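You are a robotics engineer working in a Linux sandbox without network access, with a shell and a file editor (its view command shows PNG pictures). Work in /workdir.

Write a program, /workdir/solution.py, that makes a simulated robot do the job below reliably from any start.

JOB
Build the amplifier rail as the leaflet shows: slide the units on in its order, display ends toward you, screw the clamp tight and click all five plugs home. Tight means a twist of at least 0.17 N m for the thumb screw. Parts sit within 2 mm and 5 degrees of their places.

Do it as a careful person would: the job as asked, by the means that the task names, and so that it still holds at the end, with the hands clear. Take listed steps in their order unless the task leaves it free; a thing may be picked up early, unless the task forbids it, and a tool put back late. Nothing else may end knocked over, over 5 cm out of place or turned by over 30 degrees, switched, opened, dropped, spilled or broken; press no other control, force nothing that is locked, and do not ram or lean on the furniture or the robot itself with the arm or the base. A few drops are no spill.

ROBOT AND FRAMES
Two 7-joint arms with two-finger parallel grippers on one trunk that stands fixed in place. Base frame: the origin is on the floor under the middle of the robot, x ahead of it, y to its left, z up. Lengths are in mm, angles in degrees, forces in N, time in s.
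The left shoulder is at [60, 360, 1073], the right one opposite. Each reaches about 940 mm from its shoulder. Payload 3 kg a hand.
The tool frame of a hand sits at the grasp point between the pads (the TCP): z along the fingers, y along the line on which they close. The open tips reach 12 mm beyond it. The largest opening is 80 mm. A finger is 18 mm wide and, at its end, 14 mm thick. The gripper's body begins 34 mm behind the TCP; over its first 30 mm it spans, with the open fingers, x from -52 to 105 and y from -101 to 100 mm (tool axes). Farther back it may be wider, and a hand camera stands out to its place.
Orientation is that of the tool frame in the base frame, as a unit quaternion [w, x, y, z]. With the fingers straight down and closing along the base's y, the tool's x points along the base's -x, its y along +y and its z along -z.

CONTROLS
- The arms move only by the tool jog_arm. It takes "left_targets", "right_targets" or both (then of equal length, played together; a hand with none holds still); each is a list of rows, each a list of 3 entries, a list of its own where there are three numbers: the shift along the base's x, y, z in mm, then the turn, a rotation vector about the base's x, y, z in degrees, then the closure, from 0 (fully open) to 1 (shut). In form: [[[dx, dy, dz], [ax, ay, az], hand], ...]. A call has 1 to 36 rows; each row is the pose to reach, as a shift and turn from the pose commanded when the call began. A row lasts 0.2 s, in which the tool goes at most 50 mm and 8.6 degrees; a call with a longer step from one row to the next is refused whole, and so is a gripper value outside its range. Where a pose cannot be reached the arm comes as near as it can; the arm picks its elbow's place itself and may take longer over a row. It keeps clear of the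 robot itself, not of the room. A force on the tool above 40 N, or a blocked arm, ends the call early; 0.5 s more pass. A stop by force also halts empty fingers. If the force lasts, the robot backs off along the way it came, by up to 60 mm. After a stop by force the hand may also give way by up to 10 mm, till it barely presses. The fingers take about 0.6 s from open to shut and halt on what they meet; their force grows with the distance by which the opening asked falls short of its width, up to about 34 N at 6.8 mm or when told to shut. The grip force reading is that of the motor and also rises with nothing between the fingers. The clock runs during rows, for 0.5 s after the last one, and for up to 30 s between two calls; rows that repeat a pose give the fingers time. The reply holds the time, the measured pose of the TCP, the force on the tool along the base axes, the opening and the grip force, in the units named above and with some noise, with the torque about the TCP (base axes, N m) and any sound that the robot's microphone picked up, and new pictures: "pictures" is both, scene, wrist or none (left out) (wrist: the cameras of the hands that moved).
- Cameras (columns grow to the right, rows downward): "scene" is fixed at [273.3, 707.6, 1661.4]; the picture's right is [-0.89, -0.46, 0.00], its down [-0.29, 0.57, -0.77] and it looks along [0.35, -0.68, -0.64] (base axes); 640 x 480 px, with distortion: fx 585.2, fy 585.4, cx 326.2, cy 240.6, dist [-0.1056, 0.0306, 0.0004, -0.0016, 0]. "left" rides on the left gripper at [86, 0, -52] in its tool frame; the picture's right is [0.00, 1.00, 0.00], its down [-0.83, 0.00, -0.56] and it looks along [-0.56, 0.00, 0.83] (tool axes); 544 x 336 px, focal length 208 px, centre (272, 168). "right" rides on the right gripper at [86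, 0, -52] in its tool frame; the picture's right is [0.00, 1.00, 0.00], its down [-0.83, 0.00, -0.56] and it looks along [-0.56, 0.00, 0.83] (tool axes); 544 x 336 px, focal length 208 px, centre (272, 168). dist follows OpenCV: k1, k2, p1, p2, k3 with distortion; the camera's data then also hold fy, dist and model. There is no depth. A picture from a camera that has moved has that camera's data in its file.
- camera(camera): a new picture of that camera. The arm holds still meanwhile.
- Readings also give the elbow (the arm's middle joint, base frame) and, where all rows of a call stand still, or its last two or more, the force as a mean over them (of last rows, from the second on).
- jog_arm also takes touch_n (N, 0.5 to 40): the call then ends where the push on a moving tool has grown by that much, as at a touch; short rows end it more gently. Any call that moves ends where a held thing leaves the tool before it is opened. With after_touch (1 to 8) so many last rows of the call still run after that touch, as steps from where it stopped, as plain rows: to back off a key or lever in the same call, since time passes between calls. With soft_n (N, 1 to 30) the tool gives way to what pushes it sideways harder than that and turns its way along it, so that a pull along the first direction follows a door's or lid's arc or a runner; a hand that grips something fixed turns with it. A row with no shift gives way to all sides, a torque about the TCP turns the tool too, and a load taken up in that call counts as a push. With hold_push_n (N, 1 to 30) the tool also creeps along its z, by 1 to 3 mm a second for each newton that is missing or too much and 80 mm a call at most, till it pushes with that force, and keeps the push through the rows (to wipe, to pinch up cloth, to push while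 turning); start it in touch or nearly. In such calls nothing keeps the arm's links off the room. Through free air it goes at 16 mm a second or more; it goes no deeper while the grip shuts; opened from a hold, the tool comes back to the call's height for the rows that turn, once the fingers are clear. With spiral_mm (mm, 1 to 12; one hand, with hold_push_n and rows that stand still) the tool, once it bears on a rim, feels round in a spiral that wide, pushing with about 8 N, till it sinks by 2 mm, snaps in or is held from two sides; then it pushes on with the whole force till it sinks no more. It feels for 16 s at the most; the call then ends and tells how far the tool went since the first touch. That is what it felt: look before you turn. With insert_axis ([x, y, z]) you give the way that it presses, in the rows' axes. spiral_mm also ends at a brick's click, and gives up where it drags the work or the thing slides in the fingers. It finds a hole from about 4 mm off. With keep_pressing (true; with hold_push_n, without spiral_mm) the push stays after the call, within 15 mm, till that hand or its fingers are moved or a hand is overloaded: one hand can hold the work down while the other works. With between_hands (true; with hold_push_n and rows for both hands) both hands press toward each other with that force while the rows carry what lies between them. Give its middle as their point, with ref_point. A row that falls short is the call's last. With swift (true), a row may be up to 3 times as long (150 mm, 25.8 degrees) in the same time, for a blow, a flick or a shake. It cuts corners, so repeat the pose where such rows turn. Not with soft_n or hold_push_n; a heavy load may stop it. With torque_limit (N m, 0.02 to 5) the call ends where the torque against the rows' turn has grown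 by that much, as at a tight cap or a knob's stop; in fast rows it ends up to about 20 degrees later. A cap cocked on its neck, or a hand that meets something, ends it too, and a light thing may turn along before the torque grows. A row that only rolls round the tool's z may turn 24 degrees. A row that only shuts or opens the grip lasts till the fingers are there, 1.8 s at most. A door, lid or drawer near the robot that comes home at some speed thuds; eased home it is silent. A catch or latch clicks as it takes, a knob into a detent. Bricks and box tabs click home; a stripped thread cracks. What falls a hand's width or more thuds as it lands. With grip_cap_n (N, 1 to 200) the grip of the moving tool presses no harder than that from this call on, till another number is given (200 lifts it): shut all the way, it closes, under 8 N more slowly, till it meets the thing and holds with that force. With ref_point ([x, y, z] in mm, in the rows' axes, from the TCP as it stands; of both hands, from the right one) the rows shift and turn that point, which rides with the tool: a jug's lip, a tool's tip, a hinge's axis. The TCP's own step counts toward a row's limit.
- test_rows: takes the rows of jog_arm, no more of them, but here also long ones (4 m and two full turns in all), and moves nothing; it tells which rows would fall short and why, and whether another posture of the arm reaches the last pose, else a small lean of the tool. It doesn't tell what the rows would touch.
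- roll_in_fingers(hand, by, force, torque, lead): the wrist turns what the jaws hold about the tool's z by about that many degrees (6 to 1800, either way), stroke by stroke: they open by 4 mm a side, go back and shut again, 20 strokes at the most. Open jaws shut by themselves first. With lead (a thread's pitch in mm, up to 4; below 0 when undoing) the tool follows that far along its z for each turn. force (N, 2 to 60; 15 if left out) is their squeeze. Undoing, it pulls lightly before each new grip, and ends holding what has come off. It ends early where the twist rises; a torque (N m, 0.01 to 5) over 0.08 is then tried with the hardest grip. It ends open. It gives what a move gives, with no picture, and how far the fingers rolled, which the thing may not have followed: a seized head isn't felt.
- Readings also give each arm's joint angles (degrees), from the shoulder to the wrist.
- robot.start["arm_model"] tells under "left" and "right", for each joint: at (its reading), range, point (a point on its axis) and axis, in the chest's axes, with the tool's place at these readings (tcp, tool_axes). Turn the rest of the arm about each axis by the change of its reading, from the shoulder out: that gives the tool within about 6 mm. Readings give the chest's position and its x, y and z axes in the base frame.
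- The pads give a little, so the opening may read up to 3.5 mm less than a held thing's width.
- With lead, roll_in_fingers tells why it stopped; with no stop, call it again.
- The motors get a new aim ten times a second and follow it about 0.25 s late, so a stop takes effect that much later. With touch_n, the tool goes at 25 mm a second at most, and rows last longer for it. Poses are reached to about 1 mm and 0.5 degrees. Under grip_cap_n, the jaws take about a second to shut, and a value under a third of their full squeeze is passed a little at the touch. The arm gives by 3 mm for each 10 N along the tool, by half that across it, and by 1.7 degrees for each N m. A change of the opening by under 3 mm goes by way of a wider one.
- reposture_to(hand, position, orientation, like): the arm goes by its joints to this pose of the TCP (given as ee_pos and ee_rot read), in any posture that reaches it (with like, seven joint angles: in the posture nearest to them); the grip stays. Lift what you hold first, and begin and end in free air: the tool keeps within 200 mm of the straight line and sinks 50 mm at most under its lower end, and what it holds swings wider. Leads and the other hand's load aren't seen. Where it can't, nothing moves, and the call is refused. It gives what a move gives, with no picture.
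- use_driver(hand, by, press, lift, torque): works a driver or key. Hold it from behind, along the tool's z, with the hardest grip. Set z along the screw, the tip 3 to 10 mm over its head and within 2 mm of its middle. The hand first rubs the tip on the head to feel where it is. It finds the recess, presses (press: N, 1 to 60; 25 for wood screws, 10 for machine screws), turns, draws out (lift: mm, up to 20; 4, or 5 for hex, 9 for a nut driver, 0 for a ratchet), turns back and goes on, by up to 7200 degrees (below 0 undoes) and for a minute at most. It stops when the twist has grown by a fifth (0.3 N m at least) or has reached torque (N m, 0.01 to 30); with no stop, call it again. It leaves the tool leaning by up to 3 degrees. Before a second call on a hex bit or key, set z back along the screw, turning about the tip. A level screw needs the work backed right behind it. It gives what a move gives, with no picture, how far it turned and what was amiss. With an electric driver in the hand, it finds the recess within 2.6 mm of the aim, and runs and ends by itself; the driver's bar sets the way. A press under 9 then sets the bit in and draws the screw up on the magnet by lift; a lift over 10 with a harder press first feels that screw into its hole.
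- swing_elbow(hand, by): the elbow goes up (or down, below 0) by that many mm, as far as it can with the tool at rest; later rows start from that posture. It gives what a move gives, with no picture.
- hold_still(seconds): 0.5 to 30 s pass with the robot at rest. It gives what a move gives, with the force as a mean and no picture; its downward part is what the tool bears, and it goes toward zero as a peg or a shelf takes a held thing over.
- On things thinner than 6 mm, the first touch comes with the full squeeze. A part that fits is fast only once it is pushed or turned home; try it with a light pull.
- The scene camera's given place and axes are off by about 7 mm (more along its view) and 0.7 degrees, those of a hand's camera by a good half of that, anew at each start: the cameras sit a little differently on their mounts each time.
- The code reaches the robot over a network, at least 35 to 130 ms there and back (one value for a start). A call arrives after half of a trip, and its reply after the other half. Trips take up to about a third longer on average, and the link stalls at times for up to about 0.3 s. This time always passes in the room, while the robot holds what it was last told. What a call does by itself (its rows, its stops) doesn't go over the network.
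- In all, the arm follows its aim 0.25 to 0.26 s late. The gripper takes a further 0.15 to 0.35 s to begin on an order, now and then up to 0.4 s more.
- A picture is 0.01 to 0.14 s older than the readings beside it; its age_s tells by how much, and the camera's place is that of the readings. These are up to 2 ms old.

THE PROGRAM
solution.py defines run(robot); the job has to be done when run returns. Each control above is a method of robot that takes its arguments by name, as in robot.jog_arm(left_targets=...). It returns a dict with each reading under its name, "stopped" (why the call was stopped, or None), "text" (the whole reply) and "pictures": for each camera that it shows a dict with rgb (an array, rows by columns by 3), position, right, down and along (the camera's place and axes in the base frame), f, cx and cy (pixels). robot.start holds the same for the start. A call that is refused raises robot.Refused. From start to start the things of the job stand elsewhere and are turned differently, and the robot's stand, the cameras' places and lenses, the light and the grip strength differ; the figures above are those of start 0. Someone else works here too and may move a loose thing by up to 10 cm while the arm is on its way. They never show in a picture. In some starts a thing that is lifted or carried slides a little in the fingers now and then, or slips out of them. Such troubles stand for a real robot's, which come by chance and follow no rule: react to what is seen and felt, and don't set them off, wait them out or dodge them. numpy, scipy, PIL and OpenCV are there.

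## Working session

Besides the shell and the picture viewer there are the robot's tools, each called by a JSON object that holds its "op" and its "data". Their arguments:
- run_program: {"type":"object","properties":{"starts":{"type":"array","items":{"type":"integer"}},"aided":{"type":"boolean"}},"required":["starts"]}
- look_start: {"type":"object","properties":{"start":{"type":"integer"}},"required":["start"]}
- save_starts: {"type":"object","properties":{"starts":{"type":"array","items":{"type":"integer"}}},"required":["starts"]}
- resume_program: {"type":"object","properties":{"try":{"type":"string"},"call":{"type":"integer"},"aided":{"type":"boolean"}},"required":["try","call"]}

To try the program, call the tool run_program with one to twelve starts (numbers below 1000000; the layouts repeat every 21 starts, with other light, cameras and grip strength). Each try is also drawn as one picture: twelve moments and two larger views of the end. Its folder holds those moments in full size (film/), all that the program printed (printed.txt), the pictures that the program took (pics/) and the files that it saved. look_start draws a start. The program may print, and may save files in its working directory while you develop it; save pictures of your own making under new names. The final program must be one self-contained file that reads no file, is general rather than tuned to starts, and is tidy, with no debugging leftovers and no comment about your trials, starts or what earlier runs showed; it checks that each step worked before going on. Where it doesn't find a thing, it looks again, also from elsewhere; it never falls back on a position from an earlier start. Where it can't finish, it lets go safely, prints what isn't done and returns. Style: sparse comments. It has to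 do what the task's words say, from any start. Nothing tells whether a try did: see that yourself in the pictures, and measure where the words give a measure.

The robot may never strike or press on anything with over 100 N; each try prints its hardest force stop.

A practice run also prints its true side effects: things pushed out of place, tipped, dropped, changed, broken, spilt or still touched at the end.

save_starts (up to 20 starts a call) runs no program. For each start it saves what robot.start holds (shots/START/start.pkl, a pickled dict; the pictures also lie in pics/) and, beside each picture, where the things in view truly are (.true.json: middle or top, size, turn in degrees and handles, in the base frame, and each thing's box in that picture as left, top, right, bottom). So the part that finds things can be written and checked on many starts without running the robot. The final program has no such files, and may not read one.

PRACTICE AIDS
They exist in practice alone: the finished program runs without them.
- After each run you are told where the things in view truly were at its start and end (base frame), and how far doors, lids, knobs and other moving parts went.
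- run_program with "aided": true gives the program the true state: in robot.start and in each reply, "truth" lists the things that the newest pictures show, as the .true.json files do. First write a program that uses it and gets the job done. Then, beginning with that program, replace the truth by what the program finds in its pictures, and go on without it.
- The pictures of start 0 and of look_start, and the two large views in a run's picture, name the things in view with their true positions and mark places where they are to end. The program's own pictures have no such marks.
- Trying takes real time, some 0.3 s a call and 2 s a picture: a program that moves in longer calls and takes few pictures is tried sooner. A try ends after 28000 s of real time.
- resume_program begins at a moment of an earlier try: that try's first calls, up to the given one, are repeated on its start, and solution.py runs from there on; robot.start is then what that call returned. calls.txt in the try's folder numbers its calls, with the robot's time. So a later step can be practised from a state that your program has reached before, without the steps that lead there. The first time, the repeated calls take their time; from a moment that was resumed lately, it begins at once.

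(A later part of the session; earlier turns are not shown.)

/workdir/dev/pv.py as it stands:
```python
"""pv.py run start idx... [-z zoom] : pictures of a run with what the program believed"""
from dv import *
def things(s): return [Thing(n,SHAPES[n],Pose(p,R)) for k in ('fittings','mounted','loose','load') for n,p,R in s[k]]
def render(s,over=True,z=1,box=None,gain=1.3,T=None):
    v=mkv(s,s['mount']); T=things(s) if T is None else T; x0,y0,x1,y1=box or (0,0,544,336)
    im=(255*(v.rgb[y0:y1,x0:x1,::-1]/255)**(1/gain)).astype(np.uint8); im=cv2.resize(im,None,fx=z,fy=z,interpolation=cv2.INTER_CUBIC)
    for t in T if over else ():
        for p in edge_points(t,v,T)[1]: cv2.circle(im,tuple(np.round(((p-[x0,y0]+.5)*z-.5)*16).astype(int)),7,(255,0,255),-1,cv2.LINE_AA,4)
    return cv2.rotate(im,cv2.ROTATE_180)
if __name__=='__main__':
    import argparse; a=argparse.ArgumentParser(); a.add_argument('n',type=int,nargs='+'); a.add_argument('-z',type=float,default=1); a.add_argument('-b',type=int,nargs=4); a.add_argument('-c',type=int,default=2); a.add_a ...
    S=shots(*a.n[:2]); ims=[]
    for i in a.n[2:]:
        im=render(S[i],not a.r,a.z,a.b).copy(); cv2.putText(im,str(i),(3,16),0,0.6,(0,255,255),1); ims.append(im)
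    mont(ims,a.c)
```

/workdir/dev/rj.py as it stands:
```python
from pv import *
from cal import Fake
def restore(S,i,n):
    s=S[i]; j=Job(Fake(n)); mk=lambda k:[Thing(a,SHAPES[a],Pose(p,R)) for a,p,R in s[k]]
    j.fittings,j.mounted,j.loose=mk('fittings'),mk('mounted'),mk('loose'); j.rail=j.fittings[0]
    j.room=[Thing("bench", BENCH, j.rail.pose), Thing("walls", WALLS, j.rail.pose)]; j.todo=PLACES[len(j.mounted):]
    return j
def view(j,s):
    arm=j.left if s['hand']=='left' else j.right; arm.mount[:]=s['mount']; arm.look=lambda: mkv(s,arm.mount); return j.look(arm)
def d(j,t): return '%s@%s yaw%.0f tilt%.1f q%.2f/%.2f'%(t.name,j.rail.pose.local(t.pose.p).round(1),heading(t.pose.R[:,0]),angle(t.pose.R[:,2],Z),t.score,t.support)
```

```bash
cd /workdir; cat src/c_fit.py; cat dev/t7.py; cat dev/hook.py; cat rj.py; cat pv.py
```

```text
# ---------------------------------------------------------------- fitting shapes to pictures

def sample(image, uv):
    flat = uv.reshape(-1, 2).astype(np.float32)
    count = len(flat)
    flat = np.resize(flat, (max(1, -(-count // 1000)), 1000, 2))
    out = cv2.remap(image, flat, None, cv2.INTER_LINEAR, borderMode=cv2.BORDER_REPLICATE)
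    return out.reshape(-1, *image.shape[2:])[:count].reshape(uv.shape[:-1] + image.shape[2:])


def hidden(points, eye, things):
    """Tells which points have one of the things between them and the eye."""
    out = np.zeros(len(points), bool)
    for thing in things:
        p, e = thing.pose.local(points), thing.pose.local(eye)
        d = (e - p)[:, None] + 1e-9
        t0, t1 = (thing.shape.lo + 0.12 - p[:, None]) / d, (thing.shape.hi - 0.12 - p[:, None]) / d
        enter, leave = np.minimum(t0, t1).max(2), np.maximum(t0, t1).min(2)
        out |= ((enter < leave) & (leave > 0) & (enter < 1)).any(1)
    return out


def camera_pose(picture):
    axes = np.array([picture["right"], picture["down"], picture["along"]]).T
    return Pose(picture["position"], Rotation.from_matrix(axes).as_matrix())


class View:
    """A hand camera's picture. The mount is that camera's shared correction."""

    def __init__(self, picture, mount, tool, opening):
        self.given = camera_pose(picture)
        self.mount, self.f, self.tool = mount, picture["f"], tool
        self.centre = np.array([picture["cx"], picture["cy"]]) - 0.5
        self.rgb = picture["rgb"].astype(np.float32)
        self.size = np.array(self.rgb.shape[1::-1])
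        self.smooth = cv2.GaussianBlur(self.rgb, (0, 0), 0.6)
        self.fingers = fingers(tool, opening)
        self.paints, self.on_bench, self.edges = None, True, {}
        self.free = np.pad(~self.covered(self.fingers, 4)[1:-1, 1:-1], 1)

    @property
    def camera(self):
        return self.given * Pose(self.mount[:3], turn(self.mount[3:], 1))

    def project(self, points):
        q = self.camera.local(points)
        return q[..., :2] / np.maximum(q[..., 2:], 1) * self.f + self.centre

    def inside(self, uv, margin=3):
        return ((uv > margin) & (uv < self.size - 1 - margin)).all(-1)

    def shows(self, points, things=()):
        uv = self.project(points)
        u, v = np.clip(uv + 0.5, 0, self.size - 1).astype(int).T
        return self.free[v, u] & ~hidden(points, self.camera.p, things)

    def ground(self):
        """Where each pixel's ray meets the height of the bench."""
        camera, uv = self.camera, np.dstack(np.meshgrid(*map(np.arange, self.size)))
        ray = np.dstack([(uv - self.centre) / self.f, np.ones(uv.shape[:2])]) @ camera.R.T
        return camera.p + ray * (TABLE - camera.p[2]) / np.minimum(ray[..., 2:], -0.02)

    def covered(self, things, border):
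        mask = np.zeros(self.rgb.shape[:2], np.uint8)
        for thing in things:
            for corners in self.project(thing.pose(thing.shape.corners)).reshape(-1, 8, 2):
                cv2.fillConvexPoly(mask, cv2.convexHull(np.round(corners).astype(np.int32)), 1)
        return cv2.dilate(mask, None, iterations=border) > 0


def edge_points(thing, view, others):
    """The thing's edge points that the view shows: in space, in the picture, and their normals there."""
    eye = view.camera.p
    points, tangents = thing.shape.outline(thing.pose.local(eye))
    points, tangents = thing.pose(points), tangents @ thing.pose.R.T
    uv = view.project(points)
    keep = view.inside(uv, 4)
    keep[keep] = ~hidden(points[keep], eye, [thing] + [o for o in others if o is not thing] + view.fingers)
    points, uv = points[keep], uv[keep]
    step = view.project(points + 0.1 * tangents[keep]) - uv + 1e-9
    scale = np.linalg.norm(step, axis=1) * np.linalg.norm(points - eye, axis=1) / (0.1 * view.f)
    keep = scale > 0.2
    return points[keep], uv[keep], unit(step[keep]) @ [[0, 1], [-1, 0]]


def find_edges(view, uv, normal, reach):
    """Offsets along the normals to the picture's nearest clear edges, and their clearness."""
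    steps = np.arange(-reach - 1.5, reach + 1.6, 0.5)
    line = uv[:, None] + steps[:, None] * normal[:, None]
    side = (normal @ [[0, 1], [-1, 0]])[:, None]
    profile = sum(sample(view.smooth, line + k * side) for k in (-1, 0, 1)) / 3
    slope = np.linalg.norm(profile[:, 2:] - profile[:, :-2], axis=2)
    before, here, after = slope[:, :-2], slope[:, 1:-1], slope[:, 2:]
    strength = here / (here + 2 + 0.025 * profile.mean((1, 2))[:, None])
    merit = strength * ((here >= before) & (here > after)) * np.exp(-0.5 * (steps[2:-2] / reach) ** 2)
    pick = np.arange(len(uv)), merit.argmax(1)
    bend = np.minimum(before[pick] - 2 * here[pick] + after[pick], -1e-6)
    offset = steps[2:-2][pick[1]] + 0.25 * np.clip((before[pick] - after[pick]) / bend, -1, 1)
    return offset, np.clip(1.6 * strength[pick] - 0.45, 0, 1) * (merit[pick] > 0)


def fit(things, views, others=(), reaches=(4, 3, 2, 2, 1.5, 1.5), mounts=()):
    """Moves the things, as far as their slack lets them, and the mounts till the edges agree."""
    size = 6 * (len(things) + len(mounts))
    gone = np.zeros(size)
    gone[6 * len(things):] = np.ravel(mounts)
    prior = np.zeros((size, size))
    for i, slack in enumerate([t.slack for t in things] + [MOUNT_SLACK] * len(mounts)):
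        prior[6 * i:6 * i + 6, 6 * i:6 * i + 6] = slack
    others = list(others) + list(things)
    for reach in reaches:
        rows, offsets, weights = [], [], []
        for i, thing in enumerate(things):
            agree = seen = 0
            for view in views:
                points, uv, normal = edge_points(thing, view, others)
                if len(points) < 5:
                    continue
                offset, weight = find_edges(view, uv, normal, reach)
                camera = view.camera
                q = camera.local(points)
                by_q = np.c_[normal, -(normal * q[:, :2]).sum(1) / q[:, 2]] * view.f / q[:, 2:]
                by_p = by_q @ camera.R.T
                row = np.zeros((len(q), size))
                row[:, 6 * i:6 * i + 6] = np.c_[by_p, np.radians(np.cross(points - thing.pose.p, by_p))]
                for j, mount in enumerate(mounts, len(things)):
                    if mount is view.mount:
                        row[:, 6 * j:6 * j + 6] = -np.c_[by_q, np.radians(np.cross(q, by_q))]
                rows.append(row), offsets.append(offset), weights.append(weight)
                agree += (weight * np.exp(-(offset / 0.8) ** 2)).sum()
                seen += len(q)
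            thing.support, thing.seen = agree / (seen + 5), seen
        if not rows:
            return
        J, offset, weight = np.vstack(rows), np.concatenate(offsets), np.concatenate(weights)
        step = np.zeros(size)
        for _ in range(5):
            w = weight / (1 + ((offset - J @ step) / (0.4 * reach)) ** 2) ** 2
            step = np.linalg.solve(J.T @ (J * w[:, None]) + prior, J.T @ (w * offset) - prior @ gone)
        gone += step
        for i, thing in enumerate(things):
            s = step[6 * i:6 * i + 6]
            thing.pose = Pose(thing.pose.p + s[:3], turn(s[3:], 1) @ thing.pose.R)
        for j, mount in enumerate(mounts, len(things)):
            mount += step[6 * j:6 * j + 6]
from rj import *
S=shots(25,10); p=PLACES[7]; ims=[]
for idx in ([85],[86],[87,88,89]):
    j=restore(S,idx[0],10); V=[view(j,S[i]) for i in idx]; shape=SHAPES['screw']
    poses=[j.seat(p,o) for o in np.arange(0,12)]
    print(looks(shape).score(np.array([q.R for q in poses]),np.array([q(shape.middle) for q in poses]),V,1).round(2))
    for o in (0,2,4,6):
        t=Thing('screw',shape,j.seat(p,o),slack([.5,.5,3.5],1.5)); fit([t],V,j.fittings+j.mounted,(3,2,1.5,1.5)); rate(t,V); print(o,d(j,t),t.seen)
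    ims.append(render(S[idx[0]],T=j.fittings+j.mounted+[Thing('screw',shape,j.seat(p,3.4 if idx[0]>85 else 6.4))],z=3,box=(200,100,350,280)))
mont(ims,3)


# ======== development hooks (not part of the final program)
import pickle, time, sys, traceback
np.set_printoptions(suppress=True, linewidth=170, precision=2)
TAG = ['']; COUNT = [0]; CLOCK = [0]; JOB = []; T0 = time.time(); LOGF = open('log.txt', 'w'); DEPTH = [0]
def log(*a):
    print('%6.0f' % CLOCK[0], '  ' * DEPTH[0], *a, file=LOGF, flush=True)
def loc(p):
    return JOB[0].rail.pose.local(p).round(1) if JOB and JOB[0].rail else np.round(p, 1)
def desc(t):
    if isinstance(t, Thing): return '%s@%s yaw%.0f tilt%.0f q%.2f/%.2f' % (t.name, loc(t.middle), heading(t.pose.R[:, 0]), angle(t.pose.R[:, 2], Z), t.score, t.support)
    if isinstance(t, Arm): return t.side
    if isinstance(t, Grip): return 'grip%s z%s w%.0f%s' % (t.pose.p.round(1), t.pose.R[:, 2].round(2), t.width, ' twist%d' % t.twist if t.twist else '')
    if isinstance(t, Pose): return 'pose%s' % loc(t.p)
    if isinstance(t, View): return 'view'
    if isinstance(t, (list, tuple)): return '[' + ', '.join(desc(x) for x in t[:3]) + ']'
    return str(t)
def _look(self):
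    shot = self.robot.camera(camera=self.side); picture = shot["pictures"][self.side]
    self.pose = camera_pose(picture) * self.lens.inv()
    p = {k: picture[k] for k in ('position', 'right', 'down', 'along', 'f', 'cx', 'cy')}
    j = JOB[0]; dump = lambda ts: [(t.name, t.pose.p, t.pose.R) for t in ts]
    p.update(png=cv2.imencode('.png', picture['rgb'])[1], name=TAG[0], hand=self.side, tcp=self.pose.p, R=self.pose.R, truth=shot.get('truth'), opening=self.opening, mount=self.mount.copy(), elbow=self.elbow, joints=self.joints,
             fittings=dump(j.fittings), mounted=dump(j.mounted), loose=dump(j.loose), load=dump([self.load.at(self.load_pose())] if self.load else []))
    with open('shots.pk', 'ab') as f: pickle.dump(p, f)
    if TAG[0] not in ('survey', 'find_rail'): log('pic', COUNT[0])
    COUNT[0] += 1
    return View(picture, self.mount, self.pose, self.opening)
Arm.look = _look
_take = Arm.take
def take(self, reply):
    _take(self, reply); CLOCK[0] = reply.get('clock', 0)
    extra = [l for l in reply['text'].split('\n') if l.startswith(('stopped', 'heard', 'fingers', 'went', 'felt')) or not l.startswith(('left_', 'right_', 'chest', 'clock', 'truth')) and 'joints allow' not in l]
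    if JOB and extra: log('>', self.side[0], loc(self.pose.p), 'load', loc(self.load_pose().p) if self.load else '', 'F', self.force, 'w', self.opening, 'elbow', loc(self.elbow)[0], '|', ' '.join(extra)[:260])
    return reply
Arm.take = take
def trace(cls, name, after=None):
    f = getattr(cls, name)
    def g(self, *a, **k):
        old, t0 = TAG[0], time.process_time(); TAG[0] = name
        log(name, *[desc(x) for x in a if not (name == 'plan_shift' and isinstance(x, list))]); DEPTH[0] += 1
        try:
            r = f(self, *a, **k)
            if r is not None or after: log('=', desc(r), after(self, *a) if after else '', '%.0fs' % (time.process_time() - t0))
            return r
        except Trouble as e:
            log('!!', e); raise
        finally:
            TAG[0] = old; DEPTH[0] -= 1
    setattr(cls, name, g)
stock = lambda s, *a: '\n' + '\n'.join('           ' + desc(t) for t in s.things[:3] + s.loose) + ' missing %s mounts %s %s' % (s.missing(), s.right.mount, s.left.mount)
for n in ('slide_on', 'screw_tight', 'plug_in', 'set_on', 'slide', 'stand_screw', 'recover', 'plan_shift', 'put_down', 'put_away', 'look_for', 'feel_in', 'resists', 'seen_in', 'survey', 'views_of'): trace(Job, n)
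trace(Job, 'take_stock', stock); trace(Arm, 'tuck', lambda s, *a: 'elbow %s' % loc(s.elbow))
trace(Job, 'grasp', lambda s, arm, *a: 'w %.1f F %s' % (arm.opening, arm.force))
trace(Job, 'check_hold', lambda s, arm: '%s %s w %.1f' % (desc(arm.load), desc(arm.hold), arm.opening))
trace(Job, 'align', lambda s, *a: '%s %.2f' % (s.rail.pose.p, heading(s.rail.pose.R[:, 0])))
trace(Job, 'over_hole', lambda s, *a: 'load %s' % loc(s.right.load_pose().p))
_rate = rate
def rate(thing, views):
    q = _rate(thing, views)
    if TAG[0] == 'grasp': log('seen', desc(thing))
    return q
_init = Job.__init__
def init(self, robot):
    _init(self, robot); JOB[:] = [self]
Job.__init__ = init
_run = run
def run(robot):
    try: _run(robot)
    except Exception: print(traceback.format_exc()[-1500:]); log(traceback.format_exc())
    print('sim %.0f s, real %.0f s, cpu %.0f s, %d pics' % (CLOCK[0], time.time() - T0, time.process_time(), COUNT[0]))cat: rj.py: No such file or directory
cat: pv.py: No such file or directory
```

```bash
cd /workdir; cat dev/rj.py dev/pv.py dev/lg.sh; cat src/d_find.py
```

```text
from pv import *
from cal import Fake
def restore(S,i,n):
    s=S[i]; j=Job(Fake(n)); mk=lambda k:[Thing(a,SHAPES[a],Pose(p,R)) for a,p,R in s[k]]
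    j.fittings,j.mounted,j.loose=mk('fittings'),mk('mounted'),mk('loose'); j.rail=j.fittings[0]
    j.room=[Thing("bench", BENCH, j.rail.pose), Thing("walls", WALLS, j.rail.pose)]; j.todo=PLACES[len(j.mounted):]
    return j
def view(j,s):
    arm=j.left if s['hand']=='left' else j.right; arm.mount[:]=s['mount']; arm.look=lambda: mkv(s,arm.mount); return j.look(arm)
def d(j,t): return '%s@%s yaw%.0f tilt%.1f q%.2f/%.2f'%(t.name,j.rail.pose.local(t.pose.p).round(1),heading(t.pose.R[:,0]),angle(t.pose.R[:,2],Z),t.score,t.support)
"""pv.py run start idx... [-z zoom] : pictures of a run with what the program believed"""
from dv import *
def things(s): return [Thing(n,SHAPES[n],Pose(p,R)) for k in ('fittings','mounted','loose','load') for n,p,R in s[k]]
def render(s,over=True,z=1,box=None,gain=1.3,T=None):
    v=mkv(s,s['mount']); T=things(s) if T is None else T; x0,y0,x1,y1=box or (0,0,544,336)
    im=(255*(v.rgb[y0:y1,x0:x1,::-1]/255)**(1/gain)).astype(np.uint8); im=cv2.resize(im,None,fx=z,fy=z,interpolation=cv2.INTER_CUBIC)
    for t in T if over else ():
        for p in edge_points(t,v,T)[1]: cv2.circle(im,tuple(np.round(((p-[x0,y0]+.5)*z-.5)*16).astype(int)),7,(255,0,255),-1,cv2.LINE_AA,4)
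    return cv2.rotate(im,cv2.ROTATE_180)
if __name__=='__main__':
    import argparse; a=argparse.ArgumentParser(); a.add_argument('n',type=int,nargs='+'); a.add_argument('-z',type=float,default=1); a.add_argument('-b',type=int,nargs=4); a.add_argument('-c',type=int,default=2); a.add_argument('-r',action='store_true'); a=a.parse_args()
    S=shots(*a.n[:2]); ims=[]
    for i in a.n[2:]:
        im=render(S[i],not a.r,a.z,a.b).copy(); cv2.putText(im,str(i),(3,16),0,0.6,(0,255,255),1); ims.append(im)
    mont(ims,a.c)
#!/bin/bash
# lg.sh run start [from to]
f=/workdir/runs/$(printf %03d $1)_start$2/log.txt
sed -n "${3:-1},${4:-\$}p" $f | sed -e 's/; the commanded pose is now the measured one//; s/ (the readings are from after the stop)//; s/ (right hand)//; s/ (left hand)//; s/stopped: stopped/stopped/; s/  */ /g; s/\[ /[/g; s/ \]/]/g' | grep -v '^ *[0-9]* align' | grep -v '^ *[0-9]* check_hold' | cut -c1-${W:-190}


# ---------------------------------------------------------------- finding things

# Brightness, red tint and green tint against the bare table (logarithms), and their spreads.
PAINTS = {
    "table": ((0, 0, 0), (0.08, 0.018, 0.014)),
    "shade": ((-0.3, 0, 0), (0.25, 0.025, 0.018)),
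    "white": ((0.27, 0.03, 0.005), (0.13, 0.022, 0.016)),
    "beige": ((0, 0.085, 0.013), (0.3, 0.024, 0.016)),
    "grey": ((-0.25, -0.058, -0.007), (0.22, 0.02, 0.016)),
    "steel": ((-0.25, -0.12, -0.005), (0.35, 0.045, 0.02)),
    "plate": ((-0.85, -0.075, -0.012), (0.3, 0.03, 0.022)),
    "black": ((-1.25, 0, 0), (0.27, 0.035, 0.025)),
    "blue": ((-0.65, -1.05, -0.04), (0.35, 0.3, 0.09)),
    "red": ((-0.85, 1.05, -0.5), (0.35, 0.3, 0.11)),
    "yellow": ((-0.4, 1.3, 0.48), (0.35, 0.35, 0.14)),
    "teal": ((-0.6, -0.85, 0.42), (0.35, 0.25, 0.13)),
    "green": ((-0.6, -0.2, 0.55), (0.35, 0.13, 0.18)),
    "orange": ((-0.4, 1.3, -0.05), (0.35, 0.35, 0.12)),
}
COLOURS = list(PAINTS) + ["display", "hole", "pale"]


def blur(image, sigma):
    return cv2.GaussianBlur(np.asarray(image, np.float32), (0, 0), sigma)


def paint(view, bare):
    """Tells for each pixel how likely each colour is, given pixels of the bare table."""
    def tints(sigma):
        return np.log(blur(view.rgb, sigma) + 4) @ np.float32([[1 / 3, 1, -0.5], [1 / 3, 0, 1], [1 / 3, -1, -0.5]])

    seen = np.dstack([tints(0.7)[..., :1], tints(1.3)[..., 1:]])
    seen -= np.median(sample(seen, bare), 0)
    for limits in ((0.45, 0.05, 0.03), (0.15, 0.035, 0.025)):
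        plain = (np.abs(seen) < limits).all(2)[::2, ::2, None]
        drift = blur(seen[::2, ::2] * plain, 9) / (blur(plain, 9)[..., None] + 0.03)
        seen -= cv2.resize(drift, tuple(view.size))
    odds = np.array([np.exp(-0.5 * (((seen - np.float32(mean)) / np.float32(spread)) ** 2).sum(2)) / np.prod(spread) ** 0.5
                     for mean, spread in PAINTS.values()], np.float32)
    odds /= odds.sum(0) + 0.05
    dark = np.clip(-2 * seen[..., 0] - 1, 0, 1)
    dull = np.clip(2.2 - 2.5 * np.hypot(seen[..., 1], seen[..., 2]), 0, 1)
    view.paints = (255 * np.concatenate([odds, [dark * dull, dark, odds[2] + odds[3]]])).astype(np.uint8)


def edge_maps(view, reach):
    """The clearness of the edges within reach of each pixel, for eight directions."""
    if reach not in view.edges:
        dx, dy = (cv2.Sobel(view.smooth, cv2.CV_32F, *order, scale=0.125) for order in ((1, 0), (0, 1)))
        xx, yy, xy = (dx * dx).sum(2), (dy * dy).sum(2), (dx * dy).sum(2)
        slope, across = np.sqrt(xx + yy), np.arctan2(2 * xy, xx - yy)
        clear = np.clip(1.6 * slope / (slope + 2 + 0.025 * view.smooth.mean(2)) - 0.45, 0, 1)
        clear *= np.clip(slope / (cv2.dilate(slope, np.ones((3, 3))) + 1e-6), 0, 1) ** 2
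        disc = cv2.getStructuringElement(cv2.MORPH_ELLIPSE, (2 * reach - 1,) * 2)
        maps = [blur(cv2.dilate(clear * np.maximum(-np.cos(across - k * np.pi / 4), 0) ** 2, disc), 0.6 * reach)
                for k in range(8)]
        view.edges[reach] = (255 * np.array(maps)).astype(np.uint8)
    return view.edges[reach]


class Looks:
    """Points on a shape's edges, on its skin and just around it, with the directions they show from."""
    WAYS = np.float32(Rotation.random(400, 0).apply(Z))

    def __init__(self, shape):
        chance, body = np.random.default_rng(0), [Thing("", shape, Pose())]
        edges = chance.permutation(len(shape.points))[:110]
        skin, colours, area = [], [], shape.size @ np.roll(shape.size, 1)
        for lo, hi, colour in zip(shape.lo, shape.hi, shape.colours):
            for axis, level in [(a, side[a]) for a in range(3) for side in (lo, hi)]:
                count = round((150 if colour in ("hole", "display") else 60) * np.delete(hi - lo, axis).prod() / area)
                spots = lo + (hi - lo) * chance.uniform(0.15, 0.85, (count, 3))
                spots[:, axis] = level
                skin += list(spots)
                colours += [COLOURS.index(colour)] * count
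        halo = shape.middle + (shape.size + 9) * chance.uniform(-0.5, 0.5, (3000, 3))
        halo = halo[np.abs(shape.depth(halo) - 3.8) < 1][:90]
        self.tangents, self.edges, self.skin = np.float32(shape.tangents[edges]), len(edges), len(edges) + len(skin)
        self.colours = np.int32([0] * len(edges) + colours + [COLOURS.index(shape.colours[0])] * len(halo))
        points = np.vstack([shape.points[edges], skin, halo])
        self.shown = np.array([~hidden(points, shape.middle + 1e4 * way, body) for way in self.WAYS])
        self.shown[:, self.skin:] &= [~hidden(halo, shape.middle - 1e4 * way, body) for way in self.WAYS]
        self.points = np.float32(points - shape.middle)

    def score(self, turns, middles, views, reach, every=1):
        """How well each of the poses explains the pictures."""
        sums, counts = np.zeros((2, 3, len(turns)))
        n, skin = -(-self.edges // every), -(-self.skin // every)
        points, tangents, colours = self.points[::every].T, self.tangents[::every].T, self.colours[::every][n:]
        for view in views:
            camera, (width, height) = view.camera, view.size
            R, p = np.float32(camera.R.T @ turns), np.float32(camera.local(middles))
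            (x, y, z), (dx, dy, dz) = ((R.transpose(1, 0, 2).reshape(-1, 3) @ a).reshape(3, len(R), -1) for a in (points, tangents))
            z = np.maximum(z + p[:, 2:], 1)
            x, y = (x + p[:, :1]) / z, (y + p[:, 1:2]) / z
            u, v = (np.clip(a * view.f + c + 0.5, 0, top - 1).astype(np.int32) for a, c, top in zip((x, y), view.centre.tolist(), view.size.tolist()))
            pixel = v * width + u
            shown = self.shown[(np.einsum("ni,nij->nj", -p, R) @ self.WAYS.T).argmax(1), ::every] & view.free.take(pixel)
            way = np.rint(np.arctan2(dy - y[:, :n] * dz, dx - x[:, :n] * dz) * (8 / np.pi)).astype(np.int32) & 7
            found = np.hstack([edge_maps(view, reach).take(way * width * height + pixel[:, :n]),
                               view.paints.take(colours * width * height + pixel[:, n:])])
            sums += np.add.reduceat(found * shown, [0, n, skin], 1, np.int32).T
            counts += np.add.reduceat(shown, [0, n, skin], 1, np.int32).T
        return [1, 0.6, -0.6] @ (sums / (counts + 6 / every)) / 255


looks = functools.cache(Looks)


def rate(thing, views):
    thing.score = looks(thing.shape).score(thing.pose.R[None], thing.middle[None], views, 1)[0]
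    return thing.quality


def calibrate(thing, views):
    """Finds how the camera sits on its mount, from pictures of one level thing from several sides."""
    chance, best, mount = np.random.default_rng(0), np.zeros((1, 6)), views[0].mount
    mount[:] = 0
    for reach, scale in ((3, 1), (3, 0.7), (3, 0.5), (2, 0.3), (2, 0.2), (1, 0.1)):
        tries = chance.choice(best, 1500) + chance.normal(0, scale, (1500, 6)) * (10, 10, 1.2, 4, 4, 4)
        turns, middles = turn(tries[:, 2:3] * Z, 1) @ thing.pose.R, thing.middle + tries[:, :2] @ [X, Y]
        scores = sum(looks(thing.shape).score(turns, middles - tries[:, 3:] @ v.camera.R.T, [v], reach) for v in views)
        best = tries[np.argsort(-scores)[:30]]
    i = scores.argmax()
    thing.pose, mount[:3] = Pose(middles[i] - turns[i] @ thing.shape.middle, turns[i]), tries[i, 3:]
    fit([thing], views, reaches=(3, 2, 2, 1.5, 1.5, 1.5), mounts=[mount])
    return rate(thing, views)


def rests(name):
    """The turns in which a thing can lie on a level surface."""
    if name == "screw":
        return [turn(Y, 78.6), turn(Y, 180)]
    if name in ("rail", "board", "leaflet"):
        return [turn(X, -30 * (name == "leaflet"))]
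    return [turn(X, a) for a in (0, 90, 180, 270)] + [turn(Y, a) for a in (90, 270)]


def drop(shape, R):
    """The height of a shape's middle above the surface that it rests on."""
    return -((shape.points - shape.middle) @ R[2]).min() if shape.size.max() < 200 else R[2] @ shape.middle


def grid(*axes):
    return np.stack(np.meshgrid(*axes, indexing="ij"), -1).reshape(-1, len(axes))


def floor(points, things):
    """The height of whatever lies under the points."""
    top = np.full(len(points), TABLE)
    for thing in things:
        if thing.pose.R[2, 2] > 0.99:
            p = thing.pose.local(points)[:, None, :2]
            over = ((p > thing.shape.lo[:, :2]) & (p < thing.shape.hi[:, :2])).all(2)
            top = np.maximum(top, (over * (thing.pose.p[2] + thing.shape.hi[:, 2])).max(1))
    return top


def best_views(point, views, others, count=5):
    views = [v for v in views if v.inside(v.project(point), 10) and v.shows(point[None], others)[0]]
    return sorted(views, key=lambda v: np.linalg.norm(v.camera.p - point))[:count]


def search(name, turns, middles, views, others, loose=False, spread=4.0):
    """Improves the most likely of these poses at random, then fits the best ones."""
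    shape, chance = SHAPES[name], np.random.default_rng(0)
    score, found = looks(shape).score, []
    free = np.array([1, 1, loose]), np.array([loose, loose, 1])
    scores = np.concatenate([score(turns[i:i + 800], middles[i:i + 800], views, 3, 2) for i in range(0, len(turns), 800)])
    for keep, reach, scale in ((60, 3, 1), (40, 3, 0.7), (24, 2, 0.5), (16, 2, 0.3), (10, 1, 0.2), (8, 1, 0.12)):
        pick, tries = np.argsort(-scores)[:keep], 40 if loose else 14
        steps = chance.normal(0, spread * scale, (2, len(pick), tries, 3)) * (np.arange(tries) > 0)[:, None]
        middles = middles[pick, None] + steps[0] * free[0]
        twist = (steps[1] * free[1] * 100 / shape.size.max()).reshape(-1, 3)
        turns = turn(twist, 1).reshape(len(pick), tries, 3, 3) @ turns[pick, None]
        scores = score(turns.reshape(-1, 3, 3), middles.reshape(-1, 3), views, reach).reshape(len(pick), tries)
        pick = np.arange(len(pick)), scores.argmax(1)
        turns, middles, scores = turns[pick], middles[pick], scores[pick]
    for i in np.argsort(-scores)[:3]:
        found.append(Thing(name, shape, Pose(middles[i] - turns[i] @ shape.middle, turns[i]), FREE if loose else FLAT))
        fit(found[-1:], views, others, (2, 1.5, 1.5))
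        rate(found[-1], views)
    return max(found, key=lambda thing: thing.quality)


def best_twin(thing, views, others):
    """The best of the half turns that leave a thing's outline nearly the same; upright, if in doubt."""
    if thing.name == "screw":
        axis = thing.pose.R[:, 2]
        level = unit(np.cross(Z, axis) + 1e-6 * np.cross(X, axis))
        thing.pose.R = np.array([np.cross(level, axis), level, axis]).T
    if thing.name not in PARTS or thing.name == "screw":
        return thing
    middle = Pose(thing.shape.middle)
    twins = [thing.at(thing.pose * middle * Pose(R=turn(axis, 180)) * middle.inv()) for axis in (X, Y, Z)]
    for twin in twins:
        fit([twin], views, others, (2, 1.5, 1.5))
        rate(twin, views)
    return max([thing] + twins, key=lambda twin: merit(twin, others))


def merit(thing, others):
    """The thing's quality, less what speaks against its pose: hovering, sinking in, lying upside down."""
    clear = min([gap(thing, other) for other in others] + [thing.pose(thing.shape.points)[:, 2].min() - TABLE])
    return thing.quality - 0.06 * np.clip(abs(clear) - 1.2, 0, 5) + 0.04 * thing.pose.R[2, 2]


def search_at(name, spot, views, others):
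    """The thing whose coloured body is near that spot, lying flat unless a tilt explains the pictures better."""
    shape, small, chance = SHAPES[name], name in PARTS, np.random.default_rng(0)
    views = best_views(spot, views, others)
    if not views:
        return None
    extent = (shape.hi[0] - shape.lo[0]).max()
    steps = np.linspace(-1, 1, 5) * (3 + extent / 7) if small else np.linspace(-1, 1, 15) * extent / 3.5
    spots, body = spot + grid(steps, steps, [0]), (shape.lo[0] + shape.hi[0]) / 2 - shape.middle
    spots[:, 2] = floor(spots, [o for o in others if o.name in ("rail", "board")])
    level = np.array([turn(Z, a) @ R for R in rests(name) for a in range(0, 360, 15 if small else 6)])
    middles = np.vstack([spots - R @ body * [1, 1, 0] + drop(shape, R) * Z for R in level])
    found = [best_twin(search(name, np.repeat(level, len(spots), 0), middles, views, others), views, others)]
    if small and merit(found[0], others) < 1.25 and any(gap(found[0], o) < 10 for o in others):
        near_level = turn(chance.normal(0, 8, (5000, 3)), 1) @ chance.choice(level[:24], 5000)
        for turns in (near_level, Rotation.random(12000, 0).as_matrix()):
            middles = spot + chance.normal(0, steps[-1] / 2, (len(turns), 3)) - turns @ body
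            found.append(best_twin(search(name, turns, middles, views, others, loose=True), views, others))
    return max(found, key=lambda thing: merit(thing, others) + 0.08 * (thing.slack is FLAT))


def spots_for(name, views, area, others):
    """The places in the area where most views agree on the thing's colour, best first."""
    shape = SHAPES[name]
    axes = [np.arange(*limits, 4.0) for limits in area] + [TABLE + np.array([6, 15, 24, 33, 45, 58])]
    spots = grid(*axes)
    total, weights = np.zeros(len(spots)), np.full(len(spots), 0.3)
    for view in views:
        u, v = np.clip(view.project(spots) + 0.5, 0, view.size - 1).astype(int).T
        alike = view.covered([o for o in others if o.name in ALIKE.get(name, ())], 2)
        likely = view.paints[COLOURS.index(shape.colours[0])] * (view.on_bench & ~alike)
        weight = view.free[v, u] * (200 / np.linalg.norm(spots - view.camera.p, axis=1)) ** 2
        total += weight * likely[v, u] / 255
        weights += weight
    votes = (total / weights).reshape([len(a) for a in axes])
    smooth = blur(votes.max(2) ** 2, (shape.hi[0] - shape.lo[0]).max() / 24)
    peaks = sorted(np.argwhere((smooth == ndimage.maximum_filter(smooth, 7)) & (smooth > 0.01)), key=lambda ij: -smooth[tuple(ij)])
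    spots = [spots.reshape(*votes.shape, 3)[i, j, votes[i, j].argmax()] for i, j in peaks]
    return [spot for spot in spots if all(o.shape.depth(o.pose.local([spot]))[0] > 1 for o in others)]


def overlap(a, b):
    return gap(a, b) < -7 or b.name != "rail" and b.shape.depth(b.pose.local([a.middle]))[0] < 2.5


def find(name, views, area, others):
    best = None
    for spot in spots_for(name, views, area, others)[:4]:
        thing = search_at(name, spot, views, others)
        if thing and not any(overlap(thing, o) for o in others) and thing.quality > (best.quality if best else PLAUSIBLE):
            best = thing
            if best.quality > CLEAR:
                break
    return best


def find_leaflet(rail, views):
    shape, R = SHAPES["leaflet"], rail.pose.R @ rests("leaflet")[0]
    middles = rail.pose(grid(np.arange(-100, 260, 8), np.arange(140, 330, 6), [drop(shape, R)]))
    turns = [turn(Z, a) @ R for a in np.arange(-15, 16, 2.5)]
    views = sorted(views, key=lambda v: -v.shows(rail.pose(grid(np.arange(-150, 300, 20), [170], [30, 60]))).sum())[:5]
    best = search("leaflet", np.repeat(turns, len(middles), 0), np.tile(middles, (len(turns), 1)), views, [rail])
    shifted = [best.at(best.pose * Pose(100.5 * k * X)) for k in (-1, 0, 1)]
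    for thing in shifted:
        fit([thing], views, [rail], (3, 2, 1.5, 1.5))
    return max(shifted, key=lambda thing: thing.support)


ALIKE = {"board": ("rail", "leaflet"), "end unit": ("board", "leaflet"), "gateway": ("board", "leaflet"),
         "clamp": ("leaflet",), "white plug": ("leaflet", "clamp", "white plug")}
CLEAR, PLAUSIBLE = 1.0, 0.7
```

```bash
cd /workdir; cat src/e_arm.py src/f_plan.py
```

```text
# ---------------------------------------------------------------- arms

class Trouble(Exception):
    """A step did not go as planned; the part, if one is given, has to be looked for again."""

    def __init__(self, text, part=None):
        super().__init__(text)
        self.part = part


def pointing(yaw, lean=(0, 0, 0)):
    return turn(lean, 1) @ turn(Z, yaw) @ DOWN


class Arm:
    def __init__(self, robot, side):
        self.robot, self.side, self.sign = robot, side, 1 if side == "left" else -1
        self.model, self.chest = robot.start["arm_model"][side], np.array(robot.start["chest position"])
        self.shoulder, self.axes = self.chest + self.model["point"][0], unit(np.array(self.model["axis"]))
        self.mount, self.closure = np.zeros(6), 0.0
        self.load = self.hold = None
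        self.take(robot.start)
        self.aim = self.pose
        self.lens = self.pose.inv() * camera_pose(robot.start["pictures"][side])
        self.home = Pose([350, 500, 1000] if side == "left" else [500, -370, 980], DOWN)

    def take(self, reply):
        read = {key[len(self.side) + 1:]: value for key, value in reply.items() if key.startswith(self.side)}
        self.pose = Pose(read["ee_pos"], Rotation.from_quat(np.roll(read["ee_rot"], -1)).as_matrix())
        self.force, self.opening = np.array(read["contact_force"]), read["grip_width"]
        self.joints, self.elbow = np.array(read["joint angles"]), np.array(read["elbow"])
        self.text = reply["text"]
        return reply

    def stance(self, pose):
        """The fingers' lean, and their yaw counted within the last joint's range."""
        down = pose.R[:, 2]
        lean = unit(np.cross(-Z, down) + 1e-12) * angle(-Z, down)
        middle = heading(pose.p - self.shoulder) - 45 * self.sign
        off = (heading(turn(lean, -1) @ -pose.R[:, 0]) - middle + 180) % 360 - 180
        return lean, middle + off, off

    def wrist(self, pose):
        return pose(88 * unit(pose.local(self.shoulder) * [1, 1, 0]) - 207 * Z)

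    def stretch(self, pose):
        return np.linalg.norm(self.wrist(pose) - self.shoulder)

    def reaches(self, pose):
        return pose.R[2, 2] < -0.5 and 250 < self.stretch(pose) < 712 and abs(self.stance(pose)[2]) < 158

    def chain(self, joints):
        """The tool's pose, the joints' places and how the tool follows each joint."""
        link, places, axes = Pose(self.chest), [], []
        turns = turn(self.axes * (joints - self.model["at"])[:, None], 1)
        for point, axis, R in zip(np.array(self.model["point"]), self.axes, turns):
            places.append(link(point))
            axes.append(link.R @ axis)
            link = link * Pose(point - R @ point, R)
        tool = link * Pose(self.model["tcp"], np.transpose(self.model["tool_axes"]))
        return tool, np.array(places), np.hstack([np.radians(np.cross(axes, tool.p - places)), axes]).T

    def follow(self, joints, pose):
        """The joints after a short step to the pose: the arm takes the smallest change."""
        for _ in range(2):
            tool, _, J = self.chain(joints)
            joints = joints + J.T @ np.linalg.solve(J @ J.T + 0.003 * np.eye(6), np.r_[pose.p - tool.p, rotvec(pose.R @ tool.R.T)])
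        return joints

    def swivel(self, joints, degrees):
        """The joints with the elbow swung in toward the trunk and the tool where it was."""
        tool = self.chain(joints)[0]
        for _ in range(abs(degrees) // 5):
            idle = np.linalg.svd(self.chain(joints)[2])[2][-1]
            joints = self.follow(joints + 5 * idle * np.sign(idle[2] * self.sign * degrees), tool)
        return joints

    def links(self, joints):
        """The elbow and the forearm as balls."""
        elbow, wrist = self.chain(joints)[1][3:5]
        return [(Thing("arm", DOT, Pose(elbow + k * (wrist - elbow))), 125 if k == 0 else 68) for k in (0, 0.25, 0.5, 0.75, 1)]

    def pieces(self, pose, opening):
        """The pieces of the hand, each with the room that it needs."""
        hand = [(Thing("hand", HAND, pose), 2), (Thing("hand", CAMERA, pose * CAMERA_PLACE), 2)]
        wrist = [(Thing("arm", DOT, Pose(p)), 62) for p in (pose(-160 * Z), pose(-220 * Z), self.wrist(pose))]
        return [(finger, 0) for finger in fingers(pose, opening)] + hand + wrist

    def steps(self, poses, mm=45.0, degrees=8.0, start=None):
        out = [start or self.aim]
        for goal in poses:
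            a = out[-1]
            (lean0, yaw0, _), (lean1, yaw1, _) = self.stance(a), self.stance(goal)
            swing = np.hypot(np.linalg.norm(lean1 - lean0), yaw1 - yaw0) * 1.05
            count = int(max(1, np.ceil(np.linalg.norm(goal.p - a.p) / mm), np.ceil(swing / degrees)))
            for k in np.arange(1, count + 1) / count:
                R = pointing(yaw0 + k * (yaw1 - yaw0), lean0 + k * (lean1 - lean0))
                out.append(Pose(a.p + k * (goal.p - a.p), R))
        return out[1:]

    def rows(self, poses):
        rows = [[(p.p - self.aim.p).tolist(), rotvec(p.R @ self.aim.R.T).tolist(), self.closure] for p in poses]
        return {f"{self.side}_targets": rows}

    def move(self, *poses, mm=45.0, degrees=8.0, rest=0, **options):
        """Goes through the poses; tells why it was stopped, if it was."""
        steps = self.steps(poses, mm, degrees)
        steps += steps[-1:] * rest
        while steps:
            count = 1 + sum(1 for _ in itertools.takewhile(lambda p: p.apart(self.aim)[1] < 160, steps[1:36]))
            stopped = self.take(self.robot.jog_arm(**self.rows(steps[:count]), **options))["stopped"]
            self.aim, steps = steps[count - 1], steps[count:]
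            if stopped or "hold_push_n" in options or max(self.pose.apart(self.aim)) > 10:
                self.aim = self.pose
                return stopped or "the arm fell short"
        return None

    def go(self, *poses, **options):
        stopped = self.move(*poses, **options)
        if stopped:
            raise Trouble(stopped)

    def true(self, pose):
        """The aim that leads to the pose if the arm stays as far off its aim as it is now."""
        return Pose(pose.p + self.aim.p - self.pose.p, pose.R @ self.pose.R.T @ self.aim.R)

    def settle(self, pose):
        self.go(self.true(pose), mm=5, rest=1, touch_n=6)
        for _ in range(2):
            if self.pose.apart(pose)[0] > 0.4:
                self.go(self.true(pose), rest=1)

    def grip(self, opening):
        self.closure = float(np.clip(1 - opening / 80, 0, 1))
        self.move(self.aim, rest=2)

    def holding(self):
        return bool(self.load) and self.closure == 1 and -4.5 < self.opening - self.hold.width < 1.5

    def load_pose(self):
        return self.pose * self.hold.pose.inv()

    def tuck(self, degrees):
        like = self.swivel(self.joints, degrees).tolist()
        turned = np.roll(Rotation.from_matrix(self.aim.R).as_quat(), 1).tolist()
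        self.take(self.robot.reposture_to(hand=self.side, position=self.aim.p.tolist(), orientation=turned, like=like))
        self.aim = self.pose

    def look(self):
        picture = self.robot.camera(camera=self.side)["pictures"][self.side]
        self.pose = camera_pose(picture) * self.lens.inv()
        return View(picture, self.mount, self.pose, self.opening)


# ---------------------------------------------------------------- room and grips

EXTRA_ROOM = {"leaflet": 8, "walls": 12}
MARGINS = (3, 1.5, 0.5)
PAD = grid(np.linspace(-8, 8, 9), [0], np.linspace(-5.5, 11, 9))
HULL = np.vstack([FINGER_TIP.corners * [1, 0, 1], HAND.corners, CAMERA_PLACE(CAMERA.corners)])


def in_the_way(pieces, things, margin):
    """The first of the things that leaves one of the pieces too little room."""
    middles = np.array([piece.middle for piece, _ in pieces])
    radii, rooms = np.array([(piece.shape.radius, room + margin) for piece, room in pieces]).T
    for thing in things:
        needs = rooms + EXTRA_ROOM.get(thing.name, 0)
        for i in np.flatnonzero(thing.shape.depth(thing.pose.local(middles)) - radii < needs):
            if gap(pieces[i][0], thing, needs[i] + 1) < needs[i]:
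                return thing
    return None


def fits(arm, tool, opening, things, margin):
    """Tells whether the hand can stand there, with that margin to its sides."""
    return (arm.reaches(tool) and not in_the_way(arm.pieces(tool.moved(3 * Z), opening), things, margin)
            and not in_the_way(arm.pieces(tool, opening), things, min(margin, 0.5)))


def headroom(R, pedestal=0.0):
    """How high over a level surface the tool has to stay when it is turned like this."""
    return (np.where(np.arange(len(HULL)) < 8, 1.3, 4.0 - pedestal) - HULL @ R[2]).max()


class Grip:
    """The tool's pose in a part's frame and the width between the pads. A twisted grip turns the part as it shuts."""

    def __init__(self, pose, width, twist=0.0):
        self.pose, self.width, self.twist = pose, width, twist

    def tool(self, pose):
        tool = pose * self.pose
        return Pose(tool.p, turn(Z, self.twist) @ tool.R) if self.twist else tool

    def opening(self, margin):
        return min(80.0, self.width + 2 * max(margin, 1) + 3 + abs(self.twist) * (0.5 + 0.7 * abs(self.pose.R[2, 0])))

    def fits(self, arm, pose, things, margin):
        return fits(arm, self.tool(pose), self.opening(margin), things, margin)


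def blocks(part):
    """The blocks of a part that pads can pinch, with the axes to close along."""
    if part.name == "screw":
        return [(np.array([-3, -12, 44]), np.array([3, 12, 58]), [1]), (np.array([-3, -6, 22]), np.array([3, 6, 42]), [1])]
    return [(part.shape.lo[0], part.shape.hi[0], [0, 1, 2])]


def grips(part):
    """All ways to pinch the part where it lies, the safest first."""
    out, base = [], part.pose(part.shape.points)[:, 2].min()
    for lo, hi, axes in blocks(part):
        middle, half = part.pose((lo + hi) / 2), (hi - lo) / 2
        for axis in axes:
            closing = part.pose.R[:, axis]
            if abs(closing[2]) > 0.65:
                continue
            along = unit(np.cross(closing, Z))
            up = np.cross(along, closing)
            shifts = np.linspace(-1, 1, 9) * (np.abs(along @ part.pose.R) @ half + 7)
            for lean, side in itertools.product((0, -15, 15, -30, 30, -40, 40, -45, 45, -50, 50, -55, 55), (1, -1)):
                down = turn(closing, lean) @ -up
                R = np.array([np.cross(side * closing, down), side * closing, down]).T
                lowest = max(3.0, (base + headroom(R) - middle[2]) / up[2])
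                spots = middle + grid(shifts, lowest + np.array([0, 3, 7, 12])) @ [along, up]
                pads = part.pose.local(spots[:, None] + PAD @ R.T)
                touch = ((pads > lo) & (pads < hi)).all(2)
                for spot, pad, on in zip(spots, pads, touch):
                    if on.sum() >= 10 and not (part.name == "screw" and hi[1] < 12 and abs(lean) > 15):
                        lever = np.linalg.norm(pad[on].mean(0) - (lo + hi) / 2)
                        cost = 25 / on.sum() + lever / 20 + (lean / 45) ** 2
                        out.append((cost, Grip(part.pose.inv() * Pose(spot, R), 2 * half[axis])))
    return [grip for _, grip in sorted(out, key=lambda pair: pair[0]) if clears(grip, part)]


def twisted_grips(part):
    narrow = [grip for grip in grips(part) if grip.width < 20]
    return [Grip(grip.pose, grip.width, twist) for twist in (15, -15, 30, -30, 40, -40) for grip in narrow]


def clears(grip, part):
    """Tells whether the part stays out of the hand's body and, where it is wider than the grip, of the fingers."""
    points = grip.pose.local(part.shape.points)
    between = (np.abs(points[:, 0]) < 11) & (points[:, 2] < 13)
    return points[:, 2].min() > -30 and np.abs(points[between, 1]).max() < grip.width / 2 + 0.5


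def mounting_grips(name):
    """The grips with which a part can be put in its place."""
    if name == "screw":
        ways = [([-3.4, 0, 51.7], lean) for lean in (-34, -28)]
    elif "plug" in name:
        ways = [([x, 0, 22.5 + abs(lean) / 7], lean) for lean in (0, -10, 10) for x in (-5, 5)]
    elif name == "clamp":
        ways = [([x, 0, 17], lean) for lean in (0, -10, 10) for x in (-3, 3)]
    else:
        ways = [([0 if name == "gateway" else 5, 0, 27], lean) for lean in (0, 10)]
    width = SHAPES[name].size[1]
    return [Grip(Pose(spot, turn(Y, lean) @ pointing(yaw)), width) for spot, lean in ways for yaw in (180, 0)]


def askew(name, R):
    """How far a part is turned out of the rest from which it gets mounted."""
    return angle(R[2], rests(name)[0][2])


class Place:
    """Where a part belongs in the rail's frame, and the straight way by which it gets there."""

    def __init__(self, name, x, base):
        self.name, self.base = name, base
        if name in SLIDERS:
            self.home, self.out, self.length = np.array([x, 0, SEAT]), X, SET_ON - x
        elif name == "screw":
            self.home, self.out, self.length = np.array([x, 0, 12.6]), Z, 22.4
        else:
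            self.home, self.out, self.length = np.array([x, SOCKET, SEAT + 36 - TONGUE]), Z, TONGUE
        self.yaws = range(0, 360, 30) if name == "screw" else (0, 180) if "plug" in name or name == "clamp" else (0,)
        self.released = 6.4 if name == "screw" else 0

    def pose(self, out=0.0, yaw=0.0):
        return Pose(self.home + out * self.out, turn(Z, yaw))

    def __str__(self):
        return f"{self.name} in the {self.base}" if self.base != "rail" else f"{self.name} on the rail"


SEAT, SET_ON, BOARD_TOP = FLANGE - SLOT, 146.0, 26.0
PLACES = ([Place(name, x, "rail") for name, x in SLIDERS.items()] + [Place("screw", BOSS, "clamp")]
          + [Place("white plug", x, name) for name, x in reversed(SLIDERS.items()) if "amplifier" in name]
          + [Place("green plug", SLIDERS["gateway"], "gateway")])
```

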